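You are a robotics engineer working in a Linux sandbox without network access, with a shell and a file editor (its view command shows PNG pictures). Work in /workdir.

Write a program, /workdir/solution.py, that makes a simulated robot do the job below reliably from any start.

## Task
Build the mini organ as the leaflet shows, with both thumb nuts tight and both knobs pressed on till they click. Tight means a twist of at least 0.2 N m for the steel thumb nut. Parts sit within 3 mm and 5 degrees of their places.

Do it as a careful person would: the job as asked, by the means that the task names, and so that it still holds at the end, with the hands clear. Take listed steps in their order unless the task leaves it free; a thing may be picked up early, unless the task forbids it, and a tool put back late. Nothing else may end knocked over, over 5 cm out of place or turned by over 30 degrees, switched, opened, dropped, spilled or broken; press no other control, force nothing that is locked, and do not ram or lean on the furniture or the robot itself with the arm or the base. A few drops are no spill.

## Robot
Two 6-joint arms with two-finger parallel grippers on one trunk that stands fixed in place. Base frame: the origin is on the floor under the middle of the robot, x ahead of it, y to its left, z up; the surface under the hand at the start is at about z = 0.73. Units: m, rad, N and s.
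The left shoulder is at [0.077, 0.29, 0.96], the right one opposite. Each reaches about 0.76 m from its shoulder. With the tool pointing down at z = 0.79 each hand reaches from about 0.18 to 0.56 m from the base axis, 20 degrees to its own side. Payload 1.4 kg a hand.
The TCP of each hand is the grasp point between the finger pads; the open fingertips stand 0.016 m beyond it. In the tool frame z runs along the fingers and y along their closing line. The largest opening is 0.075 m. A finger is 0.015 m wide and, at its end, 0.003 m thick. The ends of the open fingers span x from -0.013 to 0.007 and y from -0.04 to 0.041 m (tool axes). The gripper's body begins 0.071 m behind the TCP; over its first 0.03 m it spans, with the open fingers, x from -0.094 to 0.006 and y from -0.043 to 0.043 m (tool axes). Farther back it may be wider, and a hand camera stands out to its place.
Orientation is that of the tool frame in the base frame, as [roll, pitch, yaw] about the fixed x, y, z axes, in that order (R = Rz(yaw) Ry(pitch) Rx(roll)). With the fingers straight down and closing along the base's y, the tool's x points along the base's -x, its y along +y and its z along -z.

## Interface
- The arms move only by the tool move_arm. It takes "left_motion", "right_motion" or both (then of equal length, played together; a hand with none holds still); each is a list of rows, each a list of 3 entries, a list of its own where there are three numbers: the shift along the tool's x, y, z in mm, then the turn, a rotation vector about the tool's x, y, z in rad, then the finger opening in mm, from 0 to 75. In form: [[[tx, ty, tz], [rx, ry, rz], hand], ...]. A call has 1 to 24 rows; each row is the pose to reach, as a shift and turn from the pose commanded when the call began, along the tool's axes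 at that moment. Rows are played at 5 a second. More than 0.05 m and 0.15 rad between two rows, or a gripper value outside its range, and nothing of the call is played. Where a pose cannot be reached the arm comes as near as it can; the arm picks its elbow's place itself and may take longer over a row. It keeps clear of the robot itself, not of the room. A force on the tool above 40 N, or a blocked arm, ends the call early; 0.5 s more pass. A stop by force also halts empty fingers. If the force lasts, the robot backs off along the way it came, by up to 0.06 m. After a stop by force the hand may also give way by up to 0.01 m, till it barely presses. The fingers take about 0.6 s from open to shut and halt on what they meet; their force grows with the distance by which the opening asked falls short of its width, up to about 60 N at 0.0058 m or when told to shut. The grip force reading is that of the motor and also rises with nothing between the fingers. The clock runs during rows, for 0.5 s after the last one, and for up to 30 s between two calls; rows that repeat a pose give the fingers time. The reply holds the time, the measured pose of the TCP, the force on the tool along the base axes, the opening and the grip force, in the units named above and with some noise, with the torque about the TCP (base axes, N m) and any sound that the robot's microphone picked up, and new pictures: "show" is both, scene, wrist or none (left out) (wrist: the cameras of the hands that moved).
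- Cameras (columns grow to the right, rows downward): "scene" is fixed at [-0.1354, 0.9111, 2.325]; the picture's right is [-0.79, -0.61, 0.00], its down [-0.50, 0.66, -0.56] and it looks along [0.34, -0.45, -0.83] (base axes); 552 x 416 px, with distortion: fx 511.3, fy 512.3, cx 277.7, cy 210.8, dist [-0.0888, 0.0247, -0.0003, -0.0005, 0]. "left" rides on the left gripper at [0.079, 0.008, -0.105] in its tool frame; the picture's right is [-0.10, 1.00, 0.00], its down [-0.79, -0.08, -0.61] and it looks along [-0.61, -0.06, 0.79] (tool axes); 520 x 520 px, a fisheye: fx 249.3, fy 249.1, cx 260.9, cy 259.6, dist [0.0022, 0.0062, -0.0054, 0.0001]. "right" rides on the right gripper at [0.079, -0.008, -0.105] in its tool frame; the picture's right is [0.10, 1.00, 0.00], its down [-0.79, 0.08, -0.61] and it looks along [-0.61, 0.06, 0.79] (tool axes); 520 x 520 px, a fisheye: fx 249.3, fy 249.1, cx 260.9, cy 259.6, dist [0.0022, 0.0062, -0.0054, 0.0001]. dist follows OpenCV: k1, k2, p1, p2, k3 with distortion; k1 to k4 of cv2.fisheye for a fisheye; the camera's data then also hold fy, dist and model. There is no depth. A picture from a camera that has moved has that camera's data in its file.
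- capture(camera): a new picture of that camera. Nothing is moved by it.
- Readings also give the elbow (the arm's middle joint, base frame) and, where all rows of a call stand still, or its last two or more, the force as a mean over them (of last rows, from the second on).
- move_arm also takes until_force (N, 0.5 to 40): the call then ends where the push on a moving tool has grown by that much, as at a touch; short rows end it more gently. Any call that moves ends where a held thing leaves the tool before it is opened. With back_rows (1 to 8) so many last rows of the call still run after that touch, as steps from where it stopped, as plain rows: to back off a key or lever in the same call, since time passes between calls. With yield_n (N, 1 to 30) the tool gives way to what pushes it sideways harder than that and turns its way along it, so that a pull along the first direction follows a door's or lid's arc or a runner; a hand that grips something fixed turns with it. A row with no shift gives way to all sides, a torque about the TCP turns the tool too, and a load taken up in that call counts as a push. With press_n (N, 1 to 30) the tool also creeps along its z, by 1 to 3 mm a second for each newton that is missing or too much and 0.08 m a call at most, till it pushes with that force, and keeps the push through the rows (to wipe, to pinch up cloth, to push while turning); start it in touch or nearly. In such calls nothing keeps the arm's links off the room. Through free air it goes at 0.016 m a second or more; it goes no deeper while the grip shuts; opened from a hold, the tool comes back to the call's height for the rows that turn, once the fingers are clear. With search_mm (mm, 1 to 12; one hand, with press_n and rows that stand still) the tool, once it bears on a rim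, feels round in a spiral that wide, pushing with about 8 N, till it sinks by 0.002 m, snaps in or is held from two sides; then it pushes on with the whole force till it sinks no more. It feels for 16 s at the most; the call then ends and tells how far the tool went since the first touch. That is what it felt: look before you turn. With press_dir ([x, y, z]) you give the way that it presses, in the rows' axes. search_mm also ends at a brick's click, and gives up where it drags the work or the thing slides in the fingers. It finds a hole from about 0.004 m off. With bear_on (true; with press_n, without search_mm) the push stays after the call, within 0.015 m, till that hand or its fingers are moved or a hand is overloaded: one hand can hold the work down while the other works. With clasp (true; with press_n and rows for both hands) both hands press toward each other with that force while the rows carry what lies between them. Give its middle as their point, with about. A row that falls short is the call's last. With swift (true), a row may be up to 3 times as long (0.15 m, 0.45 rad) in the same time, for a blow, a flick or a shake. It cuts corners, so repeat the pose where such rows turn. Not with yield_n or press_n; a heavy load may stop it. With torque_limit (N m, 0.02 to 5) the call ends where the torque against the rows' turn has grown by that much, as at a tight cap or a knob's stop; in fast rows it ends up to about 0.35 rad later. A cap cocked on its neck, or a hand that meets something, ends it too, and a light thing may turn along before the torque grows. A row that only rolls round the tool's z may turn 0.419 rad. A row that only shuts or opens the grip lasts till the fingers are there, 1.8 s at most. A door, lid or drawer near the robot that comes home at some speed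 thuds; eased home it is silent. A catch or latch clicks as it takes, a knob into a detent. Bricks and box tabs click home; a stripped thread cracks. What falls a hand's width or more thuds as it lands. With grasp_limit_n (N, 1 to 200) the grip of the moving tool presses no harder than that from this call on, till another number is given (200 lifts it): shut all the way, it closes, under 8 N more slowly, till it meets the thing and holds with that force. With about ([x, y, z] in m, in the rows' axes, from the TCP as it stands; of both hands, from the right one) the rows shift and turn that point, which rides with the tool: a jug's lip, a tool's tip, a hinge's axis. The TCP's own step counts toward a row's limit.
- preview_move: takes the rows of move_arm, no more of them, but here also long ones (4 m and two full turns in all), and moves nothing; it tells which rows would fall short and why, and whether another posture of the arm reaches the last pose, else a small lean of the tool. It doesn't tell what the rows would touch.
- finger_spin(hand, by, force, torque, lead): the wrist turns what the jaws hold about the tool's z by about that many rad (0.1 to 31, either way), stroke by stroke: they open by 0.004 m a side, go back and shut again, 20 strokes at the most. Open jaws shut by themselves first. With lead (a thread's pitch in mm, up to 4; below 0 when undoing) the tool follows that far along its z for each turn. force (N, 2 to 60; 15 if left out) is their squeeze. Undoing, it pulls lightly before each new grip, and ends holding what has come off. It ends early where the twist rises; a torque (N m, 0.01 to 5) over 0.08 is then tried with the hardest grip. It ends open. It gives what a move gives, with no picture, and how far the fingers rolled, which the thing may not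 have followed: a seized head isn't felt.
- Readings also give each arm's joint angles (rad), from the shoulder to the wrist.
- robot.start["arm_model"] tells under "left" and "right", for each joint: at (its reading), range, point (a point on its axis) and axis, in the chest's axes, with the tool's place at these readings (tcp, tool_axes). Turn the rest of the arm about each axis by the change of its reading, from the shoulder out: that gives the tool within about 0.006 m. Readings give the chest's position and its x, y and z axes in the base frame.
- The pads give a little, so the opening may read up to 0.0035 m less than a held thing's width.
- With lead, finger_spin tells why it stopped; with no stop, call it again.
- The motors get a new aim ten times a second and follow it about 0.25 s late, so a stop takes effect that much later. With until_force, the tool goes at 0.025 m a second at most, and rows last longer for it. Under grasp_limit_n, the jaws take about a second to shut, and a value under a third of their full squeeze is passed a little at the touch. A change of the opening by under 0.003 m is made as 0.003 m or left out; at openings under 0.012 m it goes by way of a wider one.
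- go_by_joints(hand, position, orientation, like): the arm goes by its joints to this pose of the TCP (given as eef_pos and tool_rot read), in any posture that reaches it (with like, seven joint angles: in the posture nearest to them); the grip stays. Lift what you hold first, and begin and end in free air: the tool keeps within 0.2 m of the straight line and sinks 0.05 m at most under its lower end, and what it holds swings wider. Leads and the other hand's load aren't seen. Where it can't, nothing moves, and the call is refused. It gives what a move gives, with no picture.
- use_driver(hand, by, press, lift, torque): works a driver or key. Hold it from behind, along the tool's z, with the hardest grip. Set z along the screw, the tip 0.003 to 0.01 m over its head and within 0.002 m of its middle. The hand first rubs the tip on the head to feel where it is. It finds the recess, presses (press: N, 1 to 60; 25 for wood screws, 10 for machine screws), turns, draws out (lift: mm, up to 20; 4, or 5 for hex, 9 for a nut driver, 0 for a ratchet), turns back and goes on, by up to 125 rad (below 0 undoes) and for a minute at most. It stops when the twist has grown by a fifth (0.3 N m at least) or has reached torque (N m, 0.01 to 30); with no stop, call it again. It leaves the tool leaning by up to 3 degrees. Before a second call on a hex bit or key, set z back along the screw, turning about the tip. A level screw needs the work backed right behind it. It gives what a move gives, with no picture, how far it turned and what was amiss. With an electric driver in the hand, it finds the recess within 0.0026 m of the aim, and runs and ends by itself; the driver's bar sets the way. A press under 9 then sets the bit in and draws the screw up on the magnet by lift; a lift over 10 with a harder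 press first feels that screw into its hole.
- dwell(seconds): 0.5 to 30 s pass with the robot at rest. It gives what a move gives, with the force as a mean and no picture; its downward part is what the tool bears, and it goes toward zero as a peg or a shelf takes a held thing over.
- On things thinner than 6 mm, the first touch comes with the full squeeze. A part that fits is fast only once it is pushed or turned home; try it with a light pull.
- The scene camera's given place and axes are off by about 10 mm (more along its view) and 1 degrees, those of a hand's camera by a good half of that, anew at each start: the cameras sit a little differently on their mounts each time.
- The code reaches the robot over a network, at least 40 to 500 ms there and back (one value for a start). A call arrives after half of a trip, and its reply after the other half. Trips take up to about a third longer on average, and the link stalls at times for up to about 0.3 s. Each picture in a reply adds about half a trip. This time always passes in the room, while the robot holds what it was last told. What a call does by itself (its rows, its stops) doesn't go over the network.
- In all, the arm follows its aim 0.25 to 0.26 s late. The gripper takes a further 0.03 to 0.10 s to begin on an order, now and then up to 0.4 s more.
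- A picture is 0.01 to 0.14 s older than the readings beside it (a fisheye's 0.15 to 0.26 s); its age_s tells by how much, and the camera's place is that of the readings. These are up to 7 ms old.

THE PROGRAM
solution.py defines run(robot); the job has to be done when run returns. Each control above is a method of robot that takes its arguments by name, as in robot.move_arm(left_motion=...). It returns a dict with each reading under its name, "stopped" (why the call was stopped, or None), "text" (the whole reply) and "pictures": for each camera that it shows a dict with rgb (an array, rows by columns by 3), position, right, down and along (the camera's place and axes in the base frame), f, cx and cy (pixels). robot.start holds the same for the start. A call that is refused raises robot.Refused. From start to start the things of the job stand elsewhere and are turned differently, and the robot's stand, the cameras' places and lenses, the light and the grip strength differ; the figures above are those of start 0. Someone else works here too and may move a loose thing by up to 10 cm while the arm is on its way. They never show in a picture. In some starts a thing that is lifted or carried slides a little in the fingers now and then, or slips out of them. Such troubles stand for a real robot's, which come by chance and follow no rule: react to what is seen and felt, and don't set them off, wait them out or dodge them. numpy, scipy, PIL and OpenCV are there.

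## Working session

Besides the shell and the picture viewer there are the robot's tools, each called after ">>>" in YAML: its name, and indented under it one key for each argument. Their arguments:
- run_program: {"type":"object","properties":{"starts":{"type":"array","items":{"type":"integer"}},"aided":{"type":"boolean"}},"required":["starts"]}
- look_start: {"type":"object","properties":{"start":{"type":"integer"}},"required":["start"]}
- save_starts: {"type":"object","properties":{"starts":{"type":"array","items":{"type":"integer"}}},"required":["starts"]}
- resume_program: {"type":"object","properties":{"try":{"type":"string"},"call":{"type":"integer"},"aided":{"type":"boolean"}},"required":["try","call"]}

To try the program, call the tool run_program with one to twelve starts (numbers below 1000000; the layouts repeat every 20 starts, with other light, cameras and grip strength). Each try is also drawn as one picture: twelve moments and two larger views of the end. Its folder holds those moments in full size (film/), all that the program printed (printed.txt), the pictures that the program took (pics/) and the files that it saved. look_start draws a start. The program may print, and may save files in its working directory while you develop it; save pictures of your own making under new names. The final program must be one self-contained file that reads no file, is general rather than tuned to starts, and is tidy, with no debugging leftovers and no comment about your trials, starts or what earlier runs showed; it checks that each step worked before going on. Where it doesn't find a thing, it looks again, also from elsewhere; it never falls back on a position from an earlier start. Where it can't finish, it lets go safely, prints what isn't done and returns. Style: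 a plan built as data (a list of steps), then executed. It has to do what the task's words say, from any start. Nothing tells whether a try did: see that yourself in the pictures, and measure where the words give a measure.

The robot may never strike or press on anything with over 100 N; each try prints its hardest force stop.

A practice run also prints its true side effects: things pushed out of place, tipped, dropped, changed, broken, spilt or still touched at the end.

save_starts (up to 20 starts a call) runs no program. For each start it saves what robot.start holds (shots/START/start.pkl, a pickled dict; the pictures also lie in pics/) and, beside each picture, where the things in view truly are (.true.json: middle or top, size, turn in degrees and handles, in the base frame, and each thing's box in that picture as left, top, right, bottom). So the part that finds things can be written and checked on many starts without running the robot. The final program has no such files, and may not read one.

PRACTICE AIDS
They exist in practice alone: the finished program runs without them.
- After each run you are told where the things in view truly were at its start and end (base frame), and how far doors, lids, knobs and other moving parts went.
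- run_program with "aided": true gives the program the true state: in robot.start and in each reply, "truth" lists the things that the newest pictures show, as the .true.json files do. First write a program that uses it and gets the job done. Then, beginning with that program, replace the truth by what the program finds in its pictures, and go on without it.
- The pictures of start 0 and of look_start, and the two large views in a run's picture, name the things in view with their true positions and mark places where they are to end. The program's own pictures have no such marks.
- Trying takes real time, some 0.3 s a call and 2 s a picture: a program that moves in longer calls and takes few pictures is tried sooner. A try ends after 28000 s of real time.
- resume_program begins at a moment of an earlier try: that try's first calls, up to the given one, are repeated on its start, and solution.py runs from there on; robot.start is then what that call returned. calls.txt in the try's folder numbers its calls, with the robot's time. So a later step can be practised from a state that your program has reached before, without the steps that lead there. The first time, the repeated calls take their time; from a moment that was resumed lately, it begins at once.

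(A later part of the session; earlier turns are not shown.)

```bash
cd /workdir && ls -la . src dev runs && wc -l src/*.py dev/*.py && cat src/00_head.py src/10_geometry.py src/20_things.py
```

```text
.:
total 36
drwxr-xr-x  8 agent agent 4096 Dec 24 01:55 .
drwxr-xr-x 22 root  root  4096 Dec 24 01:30 ..
drwxr-xr-x  3 agent agent 4096 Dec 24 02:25 dev
drwxr-xr-x  2 agent agent 4096 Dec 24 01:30 pics
drwxr-xr-x 10 agent agent 4096 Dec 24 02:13 runs
drwxr-xr-x 22 agent agent 4096 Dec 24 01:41 shots
-rw-r--r--  1 agent agent 3487 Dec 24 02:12 solution.py
drwxr-xr-x  2 agent agent 4096 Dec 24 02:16 src
drwxr-xr-x  3 agent agent 4096 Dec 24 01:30 start0

dev:
total 88
drwxr-xr-x 3 agent agent 4096 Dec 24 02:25 .
drwxr-xr-x 8 agent agent 4096 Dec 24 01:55 ..
-rw-r--r-- 1 agent agent 4156 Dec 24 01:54 ba0.py
-rw-r--r-- 1 agent agent 1138 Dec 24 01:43 cam.py
-rw-r--r-- 1 agent agent 1833 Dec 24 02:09 col.py
-rw-r--r-- 1 agent agent 1374 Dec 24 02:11 core.py
-rw-r--r-- 1 agent agent 6671 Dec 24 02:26 dims.py
-rw-r--r-- 1 agent agent 2838 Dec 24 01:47 exlib.py
-rw-r--r-- 1 agent agent 1999 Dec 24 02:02 fing.py
-rw-r--r-- 1 agent agent 3786 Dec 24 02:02 fing2.py
-rw-r--r-- 1 agent agent 4738 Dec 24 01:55 fitcase.py
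-rw-r--r-- 1 agent agent 3824 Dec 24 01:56 fitcase2.py
-rw-r--r-- 1 agent agent  560 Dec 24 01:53 lg.py
-rw-r--r-- 1 agent agent  561 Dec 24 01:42 mont.py
-rw-r--r-- 1 agent agent 4010 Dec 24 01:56 poses11.pkl
-rw-r--r-- 1 agent agent 4010 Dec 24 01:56 poses11b.pkl
-rw-r--r-- 1 agent agent 2856 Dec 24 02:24 t1.py
-rw-r--r-- 1 agent agent 1945 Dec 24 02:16 t2.py
drwxr-xr-x 2 agent agent 4096 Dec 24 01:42 v

runs:
total 40
drwxr-xr-x 10 agent agent 4096 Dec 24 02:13 .
drwxr-xr-x  8 agent agent 4096 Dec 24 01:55 ..
drwxr-xr-x  3 agent agent 4096 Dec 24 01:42 002_start1
drwxr-xr-x  4 agent agent 4096 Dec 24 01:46 003_start14
drwxr-xr-x  4 agent agent 4096 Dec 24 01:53 004_start11
drwxr-xr-x  4 agent agent 4096 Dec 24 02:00 005_start11
drwxr-xr-x  4 agent agent 4096 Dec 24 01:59 005_start12
drwxr-xr-x  4 agent agent 4096 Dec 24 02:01 005_start4
drwxr-xr-x  4 agent agent 4096 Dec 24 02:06 006_start18
drwxr-xr-x  4 agent agent 4096 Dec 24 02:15 007_start11

src:
total 68
drwxr-xr-x 2 agent agent  4096 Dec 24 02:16 .
drwxr-xr-x 8 agent agent  4096 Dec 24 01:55 ..
-rw-r--r-- 1 agent agent   407 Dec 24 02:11 00_head.py
-rw-r--r-- 1 agent agent  7183 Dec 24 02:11 10_geometry.py
-rw-r--r-- 1 agent agent  4347 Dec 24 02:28 20_things.py
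-rw-r--r-- 1 agent agent 13152 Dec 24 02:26 30_view.py
-rw-r--r-- 1 agent agent  9356 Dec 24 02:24 40_belief.py
-rw-r--r-- 1 agent agent 11501 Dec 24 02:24 50_scene.py
   13 src/00_head.py
  194 src/10_geometry.py
   92 src/20_things.py
  248 src/30_view.py
  190 src/40_belief.py
  215 src/50_scene.py
   42 dev/ba0.py
   23 dev/cam.py
   30 dev/col.py
   21 dev/core.py
   79 dev/dims.py
   56 dev/exlib.py
   25 dev/fing.py
   56 dev/fing2.py
   79 dev/fitcase.py
   61 dev/fitcase2.py
   11 dev/lg.py
   12 dev/mont.py
   42 dev/t1.py
   26 dev/t2.py
 1515 total
"""Builds the mini organ with two arms, guided by the cameras on the hands.

All lengths are millimetres and all angles radians. The frame of the case, which every fitted part
shares, has x away from the player, y to the left and z up.
"""
import itertools

import cv2
import numpy as np
from scipy.linalg import block_diag
from scipy.spatial import ConvexHull
from scipy.spatial.transform import Rotation

# ---------------------------------------------------------------- poses (4 x 4 matrices, millimetres)

DEG = np.pi / 180
UP = np.array([0., 0., 1.])


def rot(vector):
    return cv2.Rodrigues(np.array(vector, float))[0]


def rotvec(matrix):
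    return Rotation.from_matrix(matrix[:3, :3]).as_rotvec()


def pose(place=(0, 0, 0), axes=None):
    out = np.eye(4)
    out[:3, 3] = place
    if axes is not None:
        out[:3, :3] = axes[:3, :3]
    return out


def shift(x=0., y=0., z=0.):
    return pose((x, y, z))


def turn(x=0., y=0., z=0.):
    return pose(axes=rot((x, y, z)))


def inverse(frame):
    return pose(-frame[:3, :3].T @ frame[:3, 3], frame[:3, :3].T)


def apply(frame, points):
    return np.asarray(points, float) @ frame[:3, :3].T + frame[:3, 3]


def nudged(frame, step):
    """The frame after a shift and turn (six numbers) along its own axes."""
    return frame @ pose(step[:3], rot(step[3:]))


def offset(frame, other):
    """The shift and turn, along the frame's own axes, that lead to the other frame."""
    between = inverse(frame) @ other
    return np.r_[between[:3, 3], rotvec(between)]


def blend(frame, other, share):
    return nudged(frame, offset(frame, other) * share)


def unit(vectors):
    vectors = np.asarray(vectors, float)
    return vectors / (np.linalg.norm(vectors, axis=-1, keepdims=True) + 1e-12)


def length(vector):
    return float(np.linalg.norm(vector))


def wrapped(angle):
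    return (angle + np.pi) % (2 * np.pi) - np.pi


def heading(frame):
    return float(np.arctan2(frame[1, 0], frame[0, 0]))


def lean(frame):
    return float(np.arccos(np.clip(frame[2, 2], -1, 1)))


def flat(x, y, z, yaw):
    return shift(x, y, z) @ turn(z=yaw)


def carrier(frame):
    """The 6 x 6 matrix that takes a small shift and turn from the frame's axes to the outer ones."""
    axes = frame[:3, :3]
    return np.block([[axes, np.cross(frame[:3, 3], axes.T).T], [np.zeros((3, 3)), axes]])


def spread(shifts, turns):
    """Standard deviations of a pose, given in millimetres and degrees."""
    return np.r_[np.broadcast_to(shifts, 3), np.broadcast_to(turns, 3) * DEG]


# ---------------------------------------------------------------- shapes

class Solid:
    """A convex piece of a thing: its planes, and its edges with the normals on both sides."""

    def __init__(self, corners, paint, traced=True):
        self.corners = np.array(corners, float)
        self.paint, self.traced = paint, traced
        hull = ConvexHull(self.corners)
        self.planes = np.unique(np.round(hull.equations, 5), axis=0)
        self.edges = []
        for i, others in enumerate(hull.neighbors):
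            for j in others[others > i]:
                first, second = hull.equations[i, :3], hull.equations[j, :3]
                if first @ second < 0.9999:
                    ends = sorted(set(hull.simplices[i]) & set(hull.simplices[j]))
                    self.edges.append((*self.corners[ends], first, second))

    def distance(self, points):
        """How far the points lie outside, at least; below zero inside."""
        return (self.planes[:, :3] @ points.T + self.planes[:, 3:]).max(0)

    def entry(self, eye, points, swell):
        """The share of the way from the eye to each point at which the swollen solid is met."""
        at_eye = self.planes[:, :3] @ eye + self.planes[:, 3] - swell
        rate = self.planes[:, :3] @ (points - eye).T + 1e-12
        share = -at_eye[:, None] / rate
        enter = np.where(rate < 0, share, 0).max(0)
        leave = np.where(rate > 0, share, np.inf).min(0)
        return np.where(enter < leave, enter, np.inf)

    def edge_samples(self, spacing):
        """Rows of a point on an edge, the edge's direction and the two normals."""
        start, end, first, second = np.array(self.edges).transpose(1, 0, 2)
        counts = np.round(np.linalg.norm(end - start, axis=1) / spacing).clip(1).astype(int)
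        edge = np.repeat(np.arange(len(counts)), counts)
        share = np.concatenate([(np.arange(count) + 0.5) / count for count in counts])[:, None]
        return np.c_[start[edge] + share * (end - start)[edge], unit(end - start)[edge], first[edge], second[edge]]


def box(xs, ys, zs, paint, traced=True):
    return Solid(list(itertools.product(xs, ys, zs)), paint, traced)


def post(x, y, rings, paint, sides=20, traced=True):
    """An upright round solid, given by rings of (height, radius)."""
    angles = np.arange(sides) * 2 * np.pi / sides
    wider = 1 + (np.pi / sides) ** 2 / 3
    return Solid([(x + wider * r * np.cos(a), y + wider * r * np.sin(a), z)
                  for z, r in rings for a in angles], paint, traced)


def hole(x, y, z, radius):
    """The mouth of a hole in a top face."""
    return post(x, y, [(z - 0.4, radius), (z + 0.01, radius)], 'hole', 8)


class Shape:
    """A thing made of convex solids, with sample points along its edges."""

    def __init__(self, solids, spacing=3.):
        self.solids = solids
        self.corners = np.vstack([solid.corners for solid in solids])
        self.low, self.high = self.corners.min(0), self.corners.max(0)
        self.bounds = box(*zip(self.low, self.high), None)
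        self.paints = np.array([solid.paint for solid in solids] + ['air'], object)
        samples = [self.creases(solid, solid.edge_samples(spacing)) for solid in solids]
        self.owner = np.repeat(np.arange(len(solids)), [len(rows) for rows in samples])
        self.points, self.along, self.first, self.second = np.split(np.vstack(samples), 4, axis=1)
        self.traced = np.array([solid.traced for solid in solids])[self.owner]
        self.sharp = (self.first * self.second).sum(1) < 0.75

    def creases(self, solid, rows):
        """The rows without those where another solid of the same paint carries a face on beyond the edge."""
        for other in self.solids:
            if other is not solid and other.paint == solid.paint:
                for side in (0.2, -0.2):
                    rows = rows[other.distance(rows[:, :3] + side * unit(rows[:, 6:9] - rows[:, 9:])) > 0]
        return rows

    def distance(self, points):
        return np.min([solid.distance(points) for solid in self.solids], axis=0)

    def entries(self, eye, points, swell=0.):
        return np.array([solid.entry(eye, points, swell) for solid in self.solids])

    def hides(self, eye, points, swell):
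        hidden = self.bounds.entry(eye, points, swell) < 1
        if hidden.any():
            hidden[hidden] = self.entries(eye, points[hidden], swell).min(0) < 1
        return hidden

    def paints_seen(self, eye, points):
        """The paint that each line of sight meets first, or 'air'."""
        entries = self.entries(eye, points)
        return self.paints[np.where(np.isfinite(entries.min(0)), entries.argmin(0), -1)]

    def edges_seen(self, eye):
        """The numbers of the samples that show from the eye."""
        sight = eye - self.points
        one, two = (sight * self.first).sum(1) > 0, (sight * self.second).sum(1) > 0
        index = np.flatnonzero(self.traced & ((one != two) | (one & two & self.sharp)))
        return index[~self.hides(eye, self.points[index], -0.1)]


# ---------------------------------------------------------------- the things of the job

MAT_TOP, MAT_THICKNESS = 738., 8.
KEY_PITCH = 23.5
WHITE_PLACES = [82.25 - KEY_PITCH * number for number in range(8)]
BLACK_PLACES = [70.5, 47., 0., -23.5, -47.]
STUD_X, STUD_Y = 61.2, 106.
SHAFT_X, SHAFT_Y = 72., 35.


def case_shape():
    across = (-94.5, 94.5)
    solids = [box((-92, 92), across, (4.5, 12), 'orange'), box((37, 51), across, (12, 20), 'felt'),
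              box((-92, -86), across, (12, 24), 'red'), box((86, 92), across, (12, 42.6), None),
              box((-70, 70), (-90, 90), (0, 4.5), None, False)]
    for side in (1, -1):
        cheek = (side * 94.5, side * 117.7)
        solids += [box((31, 92), cheek, (4.5, 42.8), 'brown'), box((-91.8, 31), cheek, (4.5, 34.5), 'brown'),
                   post(STUD_X, side * STUD_Y, [(42.8, 2.8), (62, 2.8)], None, 8),
                   post(SHAFT_X, side * 66, [(12, 5), (15, 5)], None, 8)]
        solids += [box((x - 1.5, x + 1.5), (side * 70.4, side * 94.5), (12, 15), None) for x in (-38.3, -19.7)]
    return Shape(solids, 4.)


def white_key_shape(left, right):
    """The key's tail is cut back by so much on the left and on the right."""
    return Shape([box((-70, -25.2), (-11.15, 11.15), (0, 16), 'white'),
                  box((-25.2, 70), (right - 11.15, 11.15 - left), (0, 16), 'white'), hole(58.1, 0, 16, 2.05)])


def black_key_shape():
    cap = [(x, y, z) for x, z in ((-46.5, 16), (20.5, 16), (-41.1, 26.8), (20.5, 26.8)) for y in (5.1, -5.1)]
    return Shape([box((-46.5, 46.5), (-5.1, 5.1), (0, 16), 'black'), Solid(cap, 'black'), hole(34.7, 0, 16, 2)], 2.)


def board_shape():
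    solids = [box((-11, 11), (-75, 75), (0, 1.3), 'green'), box((-6.8, 6.8), (-11.9, 11.9), (1.3, 14), 'black')]
    for y in (SHAFT_Y, -SHAFT_Y):
        solids += [box((-8, 8), (y - 8, y + 8), (1.3, 23), None), post(0, y, [(23, 2.9), (49.5, 2.9)], None, 8)]
    return Shape(solids)


def cover_shape():
    holes = [hole(x, side * y, 12, radius) for x, y, radius in ((0, STUD_Y, 3.3), (11, SHAFT_Y, 4.1)) for side in (1, -1)]
    return Shape([box((-29.2, 29.3), (-117.8, 117.8), (0, 12), 'red')] + holes, 4.)


def nut_shape():
    """Only its top is traced, since its flanks mirror whatever lies around."""
    return Shape([post(0, 0, [(0, 6), (3, 6)], None, 8, False), post(0, 0, [(3, 12), (13.95, 12)], None, 16, False),
                  post(0, 0, [(13.95, 12.1), (14, 12.1)], 'steel', 32), hole(0, 0, 14, 3.05)])


def finger_shape(gap, side):
    """Both fingers and the rack that drives one of them, in the tool's frame."""
    levels = ((16, 6.5, -5.6, -0.1, 2.65), (-9.5, 6, -28.4, 0.7, 7.4), (-50, 6.1, -66.4, 3.45, 23.8), (-59.3, 6.1, -66.4, 3.45, 23.8))
    solids = [Solid([(x, sign * (gap / 2 + y), level[0]) for level in pair for x in level[1:3] for y in level[3:]], 'finger')
              for sign in (1, -1) for pair in zip(levels, levels[1:])]
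    solids += [box((-30, 6.1), (side * (gap / 2 - 33.5), side * (gap / 2 + 24)), (-71, -60), None, False),
               box((-70, -22), (-46, 46), (-100, -60), None, False)]
    return Shape(solids, 2.)


SHAPES = {
    'case': case_shape(),
    'board': board_shape(),
    'strip': Shape([box((-6.9, 6.9), (-92.5, 92.5), (0, 6), 'blue')]),
    'C/F key': white_key_shape(0, 5.7),
    'D/G/A key': white_key_shape(5.7, 5.7),
    'E/B key': white_key_shape(5.7, 0),
    'high C key': white_key_shape(0, 0),
    'black key': black_key_shape(),
    'cover': cover_shape(),
    'nut': nut_shape(),
    'knob': Shape([post(0, 0, [(0, 10.75), (15.8, 10.75)], 'white', 32), post(0, 0, [(15.4, 7.7), (15.81, 7.7)], 'steel')]),
}
WHITE_KEYS = ('C/F key', 'D/G/A key', 'E/B key', 'high C key')
ROUND = ('nut', 'knob')

# How things are first noticed: the kinds that look alike, a paint, the heights at which it shows, the
# x and y ranges that it fills, and how far outside of these it should be absent.
PATCHES = [
    (('case',), 'orange', (12,), (-84, 35), (-92, 92), 35),
    (('cover',), 'red', (2, 12), (-28, 28), (-116, 116), 8),
    (WHITE_KEYS, 'pale', (5, 16), (-68, 68), (-4, 4), 11),
    (('strip',), 'blue', (6,), (-5, 5), (-90, 90), 9),
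    (('board',), 'green', (1,), (-9, 9), (-73, 73), 7),
    (('black key',), 'black', (22,), (-44, 44), (-3, 3), 10),
    (ROUND, 'pale', (12,), (-6, 6), (-6, 6), 11),
]
```

```bash
cd /workdir && cat src/30_view.py src/40_belief.py
```

```text
# ---------------------------------------------------------------- pictures

# Each paint: the two ends of its range of tints (log of red and of blue over green, less the mat's), the
# width of that range, and its lowest and highest brightness (log, less that of the mat nearby).
PAINTS = {
    'mat': ((0, 0), (0.02, 0.01), 0.035, -0.4, 0.5),
    'table': ((0.27, -0.1), (0.38, -0.18), 0.035, -1., 1.),
    'seam': ((0.1, -0.03), (0.22, -0.08), 0.035, -1., 0.4),
    'brown': ((0.45, -0.04), (0.54, -0.17), 0.035, -1.5, 0.5),
    'orange': ((0.6, -0.27), (0.65, -0.48), 0.045, -1.5, 0.7),
    'felt': ((0.6, 0.1), (0.75, 0.1), 0.06, -1.5, 0.5),
    'red': ((0.9, 0.08), (1.35, 0.03), 0.08, -1.5, 0.3),
    'green': ((-0.22, -0.15), (-0.6, -0.35), 0.05, -1., 0.5),
    'blue': ((0.1, 0.27), (0.14, 0.24), 0.035, -0.4, 1.),
    'white': ((0.19, 0.02), (0.26, 0.08), 0.035, 0., 1.5),
    'steel': ((0.2, 0.15), (0.23, 0.18), 0.035, 0., 1.5),
    'black': ((0.1, 0.07), (0.26, 0.18), 0.04, -2., -0.1),
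}
PICTURE_RIM = 272


class Balance:
    """A camera's colour cast, as the tint of the mat in the picture that has shown most of it."""

    def __init__(self):
        self.tint, self.share = np.float32([-0.22, -0.15]), 0.01

    def correct(self, red, blue):
        tints, tint = np.c_[red[::4, ::4].ravel(), blue[::4, ::4].ravel()], self.tint
        for width in (0.12, 0.08, 0.05):
            near = np.linalg.norm(tints - tint, axis=1) < width
            tint = np.median(tints[near], axis=0) if near.any() else tint
        if near.mean() > self.share and tint[0] < -0.14:
            self.tint, self.share = tint, near.mean()
        return red - self.tint[0], blue - self.tint[1]


class View:
    """One picture of a hand's fisheye camera, with its edges and the chance of each paint at each pixel."""

    def __init__(self, picture, balance):
        self.lens, self.balance = picture, balance
        rgb = picture['rgb'].astype(np.float32)
        self.grey = rgb.mean(2)
        smooth = cv2.GaussianBlur(2.5 * rgb - 1.5 * self.grey[..., None], (0, 0), 0.6)
        self.slopes = [cv2.Sobel(smooth, -1, *order, scale=1 / 8) for order in ((1, 0), (0, 1))]
        self.grain = float(np.median(np.linalg.norm(self.slopes[0][40:300:3, 100:420:3], axis=2)))
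        self.chances = self.paint_chances(cv2.GaussianBlur(rgb, (0, 0), 1.) + 8)

    def paint_chances(self, rgb):
        red, green, blue = cv2.split(np.log(rgb))
        red, blue = self.balance.correct(red - green, blue - green)
        mat = (red ** 2 + blue ** 2 < 0.07 ** 2) & (rgb[..., 1] > 30)
        usual = np.median(green[mat][::7]) if mat.mean() > 0.015 else np.float32(4.3)
        sums = cv2.resize(np.dstack([mat * (green - usual), mat]), None, fx=1 / 8, fy=1 / 8, interpolation=cv2.INTER_AREA)
        sums = cv2.GaussianBlur(sums, (0, 0), 2.5)
        bright = green - usual - cv2.resize(sums[..., 0] / (sums[..., 1] + 0.02), green.shape[::-1])
        noise = (0.6 * self.grain / rgb[..., 1]) ** 2
        chances = {}
        for paint, ((red0, blue0), (red1, blue1), width, darkest, brightest) in PAINTS.items():
            u, v, du, dv = red - red0, blue - blue0, red1 - red0, blue1 - blue0
            share = ((u * du + v * dv) / (du * du + dv * dv)).clip(0, 1)
            away = ((u - share * du) ** 2 + (v - share * dv) ** 2) / (width ** 2 + noise)
            away += ((bright - bright.clip(darkest, brightest)) / 0.2) ** 2
            chances[paint] = np.square(np.square(1 / (1 + away / 8)))
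        total = sum(chances.values()) + 0.02
        chances = {paint: chance / total for paint, chance in chances.items()}
        chances['finger'] = (chances['black'] + chances['steel'] + chances['white']) * (green < usual + 0.15)
        chances['black'] += chances['steel'] * (bright < 0.25) + chances['mat'] * (-2 * bright - 0.3).clip(0, 0.6)
        chances['felt'] += chances['red']
        chances['pale'] = chances['white'] * (bright > 0.3) + chances['steel'] * (bright > -0.1)
        chances['brown'] += (chances['orange'] + chances['table']) / 2
        return chances

    def project(self, points):
        """The pixels of points that are given in the camera's frame."""
        off_axis = np.hypot(points[..., 0], points[..., 1]) + 1e-9
        angle = np.arctan2(off_axis, points[..., 2]).clip(0, 1.6)
        scale = angle * np.polyval([*self.lens['dist'][::-1], 1], angle * angle) / off_axis
        return np.stack([self.lens['cx'] + self.lens['f'] * scale * points[..., 0],
                         self.lens['cy'] + self.lens['fy'] * scale * points[..., 1]], -1)

    def holds(self, pixels):
        inside = ((pixels > 4) & (pixels < np.array(self.grey.shape[::-1]) - 5)).all(-1)
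        return inside & (np.linalg.norm(pixels - (self.lens['cx'], self.lens['cy']), axis=-1) < PICTURE_RIM)

    @staticmethod
    def read(image, pixels, method=cv2.INTER_LINEAR):
        """The image's values at a table of pixels."""
        return cv2.remap(image, pixels.astype(np.float32), None, method)

    def edges_near(self, pixels, normals, reach):
        """For each search line, where edges cross it and how clear they are (0 to 1), at every half pixel."""
        steps = np.arange(-reach - 0.5, reach + 0.6, 0.5)
        lines = pixels[:, None] + normals[:, None] * steps[:, None]
        along_u, along_v = (self.read(slope, lines, cv2.INTER_CUBIC) for slope in self.slopes)
        u, v = normals.T[:, :, None, None].astype(np.float32)
        across = np.linalg.norm(along_u * u + along_v * v, axis=2)
        askew = np.linalg.norm(along_u * v - along_v * u, axis=2)[:, 1:-1]
        before, here, after = across[:, :-2], across[:, 1:-1], across[:, 2:]
        strength = (here - askew - self.grain).clip(0) * ((here > before) & (here >= after))
        clear = strength / (strength + 1 + self.grain) * np.sqrt(here / (here.max(1, keepdims=True) + 1e-6))
        places = steps[1:-1] + (0.25 * (before - after) / np.minimum(before - 2 * here + after, -1e-6)).clip(-0.5, 0.5)
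        return places, clear


class Match:
    """A shape laid over a picture and moved till it fits. Poses are given in the camera's frame.

    `doubt` is the covariance of the expected pose, and `covers` lists the shapes and poses that may hide it.
    """

    MOST_SAMPLES = 400

    def __init__(self, view, shape, expected, doubt, covers):
        self.view, self.shape, self.expected, self.doubt, self.covers = view, shape, expected, doubt, covers
        self.pose, self.firmness = expected, np.linalg.inv(doubt)
        self.random = np.random.default_rng(0)
        self.edges = self.paint = self.clear = self.holes = 0.
        self.information = np.zeros((6, 6))
        self.pick_samples()

    @property
    def eye(self):
        return inverse(self.pose)[:3, 3]

    @property
    def step(self):
        return offset(self.expected, self.pose)

    @property
    def surprise(self):
        return float(np.sqrt(self.step @ self.firmness @ self.step))

    @property
    def score(self):
        return self.edges + 0.5 * self.paint + 0.5 * self.clear + 0.15 * self.holes

    def in_sight(self, points):
        points = apply(self.pose, points)
        seen = self.view.holds(self.view.project(points))
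        for shape, frame in self.covers:
            back = inverse(frame)
            seen[seen] = ~shape.hides(back[:3, 3], apply(back, points[seen]), 0.5)
        return seen

    def pick_samples(self):
        index = self.shape.edges_seen(self.eye)
        seen = self.in_sight(self.shape.points[index])
        self.shown, self.index = seen.mean(), index[seen]
        if len(self.index) > self.MOST_SAMPLES:
            self.index = self.index[np.linspace(0, len(self.index) - 1, self.MOST_SAMPLES).astype(int)]
        self.visible = len(self.index) >= 16 and self.shown > 0.12

    def motion(self, points):
        """The pixels of the points, and how these move with each of the six numbers of the pose."""
        seen = apply(self.pose, points)
        pixels = self.view.project(seen)
        shifts = (self.view.project(seen[:, None] + 0.01 * self.pose[:3, :3].T) - pixels[:, None]).transpose(0, 2, 1) / 0.01
        return pixels, np.concatenate([shifts, np.cross(points[:, None], shifts)], axis=2)

    def search_lines(self):
        pixels, motion = self.motion(self.shape.points[self.index])
        along = unit(np.einsum('nij,nj->ni', motion[..., :3], self.shape.along[self.index]))
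        normals = along[:, ::-1] * (-1, 1)
        return pixels, normals, np.einsum('ni,nij->nj', normals, motion)

    def probes(self, nearest, farthest):
        """Points so many pixels to both sides of the edges: (points, paint, whether it should show there)."""
        points = self.shape.points[self.index]
        sight = points - self.eye
        aside = unit(np.cross(sight, self.shape.along[self.index])) * np.linalg.norm(sight, axis=1)[:, None]
        aside *= self.random.uniform(nearest, farthest, (len(points), 1)) / self.view.lens['f']
        points = np.vstack([points + aside, points - aside])
        met = self.shape.paints_seen(self.eye, points)
        paints = np.where(met == 'air', np.tile(self.shape.paints[self.shape.owner[self.index]], 2), met)
        keep = np.array([paint in self.view.chances for paint in paints]) & self.in_sight(points)
        return points[keep], paints[keep], met[keep] != 'air'

    def agreement(self, pixels, paints, inside):
        """How well each probe agrees with the picture, for a table of pixels with a column for each."""
        chance = np.zeros(pixels.shape[:2], np.float32)
        for paint in set(paints):
            chance[:, paints == paint] = self.view.read(self.view.chances[paint], pixels[:, paints == paint])
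        return np.where(inside, chance, 1 - chance)

    def fit_paint(self, blur):
        """A random search for the pose at which the paints agree best."""
        points, paints, inside = self.probes(1, min(2 + blur, 8))
        if len(points) < 12:
            return
        few = self.random.permutation(len(points))[:150]
        pixels, motion = self.motion(points[few])
        start = self.step
        mean, doubt = np.zeros(6), self.doubt * 1.5
        for _ in range(4 + int(np.log2(blur))):
            steps = self.random.multivariate_normal(mean, doubt, 250, method='cholesky')
            moved = pixels + (steps @ motion.reshape(-1, 6).T).reshape(len(steps), -1, 2)
            score = self.agreement(moved, paints[few], inside[few]).mean(1)
            score -= 0.002 * ((start + steps) @ self.firmness * (start + steps)).sum(1)
            best = steps[np.argsort(score)[-20:]]
            mean, doubt = best[-8:].mean(0), 0.85 * np.cov(best.T) + 0.15 * doubt
        self.pose = nudged(self.pose, mean)
        self.pick_samples()

    def fit_edges(self, reach):
        """Moves the shape onto the edges that lie within so many pixels."""
        pixels, normals, motion = self.search_lines()
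        places, clear = self.view.edges_near(pixels, normals, reach)
        rows, start, step = np.arange(len(pixels)), self.step, np.zeros(6)
        for width in reach * np.array([0.6, 0.45, 0.35, 0.3]):
            weights = clear / (1 + ((places - (motion @ step)[:, None]) / width) ** 2) ** 2
            best = weights.argmax(1)
            weighted = motion.T * weights[rows, best] * min(1, 40 / len(rows)) / (width / 2) ** 2
            self.information = weighted @ motion
            step = np.linalg.solve(self.information + self.firmness, weighted @ places[rows, best] - self.firmness @ start)
        self.hits = ((clear / 0.5).clip(0, 1) * np.exp(-(places - (motion @ step)[:, None]) ** 2 / 1.3)).max(1)
        self.edges = float(self.hits.mean())
        self.pose = nudged(self.pose, step)

    def hole_darkness(self):
        """How plainly (0 to 1) the holes are darker than their rims; a half if none is in sight."""
        found = []
        for solid in self.shape.solids:
            middle = solid.corners.mean(0)
            if solid.paint == 'hole' and unit(self.eye - middle)[2] > 0.2 and self.in_sight([middle])[0]:
                points = np.vstack([middle, middle + 1.8 * (solid.corners - middle)])
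                greys = self.view.read(self.view.grey, self.view.project(apply(self.pose, points))[None])[0]
                found.append(np.clip(4 - 4 * greys[0] / (np.median(greys[1:]) + 1), 0, 1))
        return np.mean(found) if found else 0.5

    def fit(self):
        if self.visible:
            motion = self.search_lines()[2]
            self.blur = blur = float(np.sqrt(np.percentile((motion @ self.doubt * motion).sum(1), 90)))
            if blur > 1.5:
                self.fit_paint(blur)
        if self.visible:
            for reach in (5, 3, 2, 2):
                self.fit_edges(reach)
            points, paints, inside = self.probes(1.5, 4)
            if inside.any():
                agreed = self.agreement(self.view.project(apply(self.pose, points))[None], paints, inside)[0]
                self.paint, self.clear = agreed[inside].mean(), agreed[~inside].sum() / max(1, (~inside).sum())
            self.holes = self.hole_darkness()
        return self


# ---------------------------------------------------------------- the arms' joints

class Chain:
    """The six joints of one arm: a yaw, three pitches, a sideways tilt and a roll."""

    USED = [0, 1, 3, 4, 5, 6]

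    def __init__(self, start, name):
        model = start['arm_model'][name]
        chest = pose(np.array(start['chest position']) * 1000, Rotation.from_matrix(np.array(start['chest axes']).T).as_matrix())
        self.home = np.array(model['at'])[self.USED]
        self.limits = np.array(model['range'])[self.USED]
        self.points = apply(chest, np.array(model['point'])[self.USED] * 1000)
        self.axes = unit(np.array(model['axis'])[self.USED] @ chest[:3, :3].T)
        self.tool = chest @ pose(np.array(model['tcp']) * 1000, Rotation.from_matrix(np.array(model['tool_axes']).T).as_matrix())

    def forward(self, joints):
        """The tool's pose, and for each joint a point on its axis and the axis."""
        frame, points, axes = np.eye(4), [], []
        for point, axis, angle in zip(self.points, self.axes, joints - self.home):
            points.append(apply(frame, point))
            axes.append(frame[:3, :3] @ axis)
            turned = rot(axis * angle)
            frame = frame @ pose(point - turned @ point, turned)
        return frame @ self.tool, np.array(points), np.array(axes)

    def solve(self, tools):
        """The joint angles for a stack of tool poses, with the elbow up; not a number where there are none."""
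        def angle_about(axis, start, end):
            return np.arctan2(np.cross(start, end) @ axis, (start * end).sum(-1) - (start @ axis) * (end @ axis))

        def turned(axis, angles, vectors):
            return Rotation.from_rotvec(np.outer(angles, axis)).apply(vectors)

        moves = np.reshape(tools, (-1, 4, 4)) @ inverse(self.tool)
        base, shoulder, elbow, wrist, _, on_roll = self.points
        yaw, pitch, _, _, tilt, roll = self.axes
        centre = on_roll + roll * ((self.points[4] - on_roll) @ roll)
        centres = moves[:, :3, :3] @ centre + moves[:, :3, 3]
        swing = angle_about(yaw, centre - base, centres - base)
        rolls = turned(yaw, -swing, moves[:, :3, :3] @ roll)
        tilts = unit(np.cross(pitch, rolls)) * np.sign(np.cross(pitch, roll) @ tilt)
        bend = angle_about(pitch, tilt, tilts)
        span = turned(yaw, -swing, centres - base) + base - turned(pitch, bend, centre - wrist) - shoulder
        upper, lower = elbow - shoulder, wrist - elbow
        cosine = ((span * span).sum(1) - upper @ upper - lower @ lower) / (2 * length(upper) * length(lower))
        folded = angle_about(pitch, upper, lower)
        fold = np.sign(folded) * np.arccos(cosine.clip(-1, 1)) - folded
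        lift = angle_about(pitch, upper + turned(pitch, fold, lower), span)
        sway = angle_about(tilt, roll, turned(pitch, -bend, rolls))
        twist = angle_about(roll, np.einsum('nji,nj->ni', moves[:, :3, :3], turned(yaw, swing, tilts)), tilt)
        joints = wrapped(self.home + np.c_[swing, lift, fold, bend - lift - fold, sway, twist])
        return np.where((abs(cosine) < 1)[:, None], joints, np.nan)


# ---------------------------------------------------------------- what is known, and how well

class Belief:
    """A Kalman filter over the errors of both arms and the poses of all things."""

    def __init__(self):
        self.doubt, self.members = np.zeros((0, 0)), []

    def enrol(self, member, deviations):
        member.slot = slice(len(self.doubt), len(self.doubt) + len(deviations))
        self.doubt = block_diag(self.doubt, np.diag(deviations ** 2))
        self.members.append(member)

    def loosen(self, member, deviations, kept=1.):
        """Adds doubt to a member, and keeps only a share of what was known about it."""
        self.doubt[:, member.slot] *= kept
        self.doubt.T[:, member.slot] *= kept
        self.doubt[member.slot, member.slot] += np.diag(deviations ** 2)

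    def widened(self, member, columns):
        matrix = np.zeros((6, len(self.doubt)))
        matrix[:, member.slot] = columns
        return matrix

    def learn(self, link, match):
        """Takes in a match; the link tells how its pose depends on all the errors."""
        gain = self.doubt @ link.T @ match.firmness
        self.doubt -= gain @ (match.doubt - np.linalg.inv(match.firmness + match.information)) @ gain.T
        self.doubt = (self.doubt + self.doubt.T) / 2
        steps = gain @ match.step
        for member in self.members:
            member.correct(steps[member.slot])


class Thing:
    """A thing of the job. Its pose is kept in the frame of what carries it: a hand, the case or nothing."""

    def __init__(self, belief, kind, frame, deviations):
        self.belief, self.kind, self.local, self.parent = belief, kind, frame, None
        belief.enrol(self, deviations)

    @property
    def shape(self):
        return SHAPES[self.kind]

    @property
    def pose(self):
        return self.parent.pose @ self.local if self.parent else self.local

    def correct(self, step):
        self.local = nudged(self.local, step)

    def sway(self):
        """How its pose in the room depends on all the errors."""
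        return self.belief.widened(self, carrier(self.pose)) + (self.parent.sway() if self.parent else 0)

    def pass_to(self, parent, deviations):
        frame, before = self.pose, self.sway()
        self.parent, self.local = parent, inverse(parent.pose) @ frame if parent else frame
        change = np.eye(len(self.belief.doubt))
        change[self.slot] += carrier(inverse(frame)) @ (before - self.sway())
        self.belief.doubt = change @ self.belief.doubt @ change.T
        self.belief.loosen(self, deviations)


class Hand:
    """Where a hand and its camera truly are: the readings, corrected by what the pictures have taught."""

    BASE, ZERO, SAG, GEAR, LASH, PLAY, FLANGE, MOUNT = (slice(6 * n, 6 * n + 6) for n in range(8))
    ERRORS = np.r_[spread(2, 0.2), np.array([1.2, 1.2, 1.2, 2.5, 2.5, 2.5]) * DEG, np.array([0.01, 1, 1, 0.5, 0.5, 0.2]) * DEG,
                   np.full(6, 0.003), np.full(6, 0.15 * DEG), np.full(6, 0.12 * DEG), spread(1, 0.2), spread(3.5, 0.6)]

    def __init__(self, belief, start, name):
        self.belief, self.name, self.side = belief, name, 1 if name == 'left' else -1
        self.chain, self.balance = Chain(start, name), Balance()
        self.errors = np.zeros(len(self.ERRORS))
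        belief.enrol(self, self.ERRORS)
        self.joints, self.slack = self.chain.home, np.zeros(6)
        self.take_readings(start)
        picture = start['pictures'][name]
        axes = Rotation.from_matrix(np.array([picture['right'], picture['down'], picture['along']]).T).as_matrix()
        self.given_mount = inverse(self.reading) @ pose(np.array(picture['position']) * 1000, axes)

    def take_readings(self, reply):
        axes = Rotation.from_euler('xyz', reply[self.name + '_tool_rot']).as_matrix()
        self.reading = pose(np.array(reply[self.name + '_eef_pos']) * 1000, axes)
        self.gap = reply[self.name + '_finger_gap'] * 1000
        joints = np.array(reply[self.name + '_joint angles'])[Chain.USED]
        self.slack = (self.slack + (joints - self.joints) / (0.15 * DEG)).clip(-1, 1)
        kept = np.ones(len(self.errors))
        kept[self.PLAY] = np.exp(-length(joints - self.joints) / 0.3)
        self.errors *= kept
        self.belief.loosen(self, self.ERRORS * np.sqrt(1 - kept ** 2), kept)
        self.joints = joints
        self.correct(0)

    def bending(self, joints):
        """What each kind of joint error adds to the joint angles, for each unit of it."""
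        tool, points, axes = self.chain.forward(joints)
        masses = np.vstack([points[2:4], apply(tool, (-44, 0, -110))])
        weights = np.array([[1, 1, 1], [0.4, 0.3, 0.5], [0, 0.4, 0.7], [0, 0, 2], [0, 0, 2], [0, 0, 2]])
        load = (np.cross(axes[:, None], masses - points[:, None])[..., 2] * weights).sum(1) / 300
        return np.array([np.ones(6), load, joints - self.chain.home, self.slack, np.ones(6)])

    def corrected(self, reading, joints):
        """The true pose of the tool for a reading."""
        true = joints + (self.bending(joints) * self.errors[self.ZERO.start:self.PLAY.stop].reshape(-1, 6)).sum(0)
        bent = self.chain.forward(true)[0] @ inverse(self.chain.forward(joints)[0])
        return nudged(nudged(np.eye(4), self.errors[self.BASE]) @ bent @ reading, self.errors[self.FLANGE])

    def correct(self, step):
        self.errors += step
        self.pose = self.corrected(self.reading, self.joints)

    @property
    def mount(self):
        return nudged(self.given_mount, self.errors[self.MOUNT])

    @property
    def camera(self):
        return self.pose @ self.mount

    def sway(self):
        """How the tool's pose in the room depends on all the errors."""
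        _, points, axes = self.chain.forward(self.joints)
        twists = np.c_[np.cross(points, axes), axes].T
        columns = [np.eye(6), *(twists * row for row in self.bending(self.joints)), carrier(self.pose), np.zeros((6, 6))]
        return self.belief.widened(self, np.hstack(columns))

    def camera_sway(self):
        columns = np.zeros((6, len(self.errors)))
        columns[:, self.MOUNT] = carrier(self.camera)
        return self.sway() + self.belief.widened(self, columns)
```

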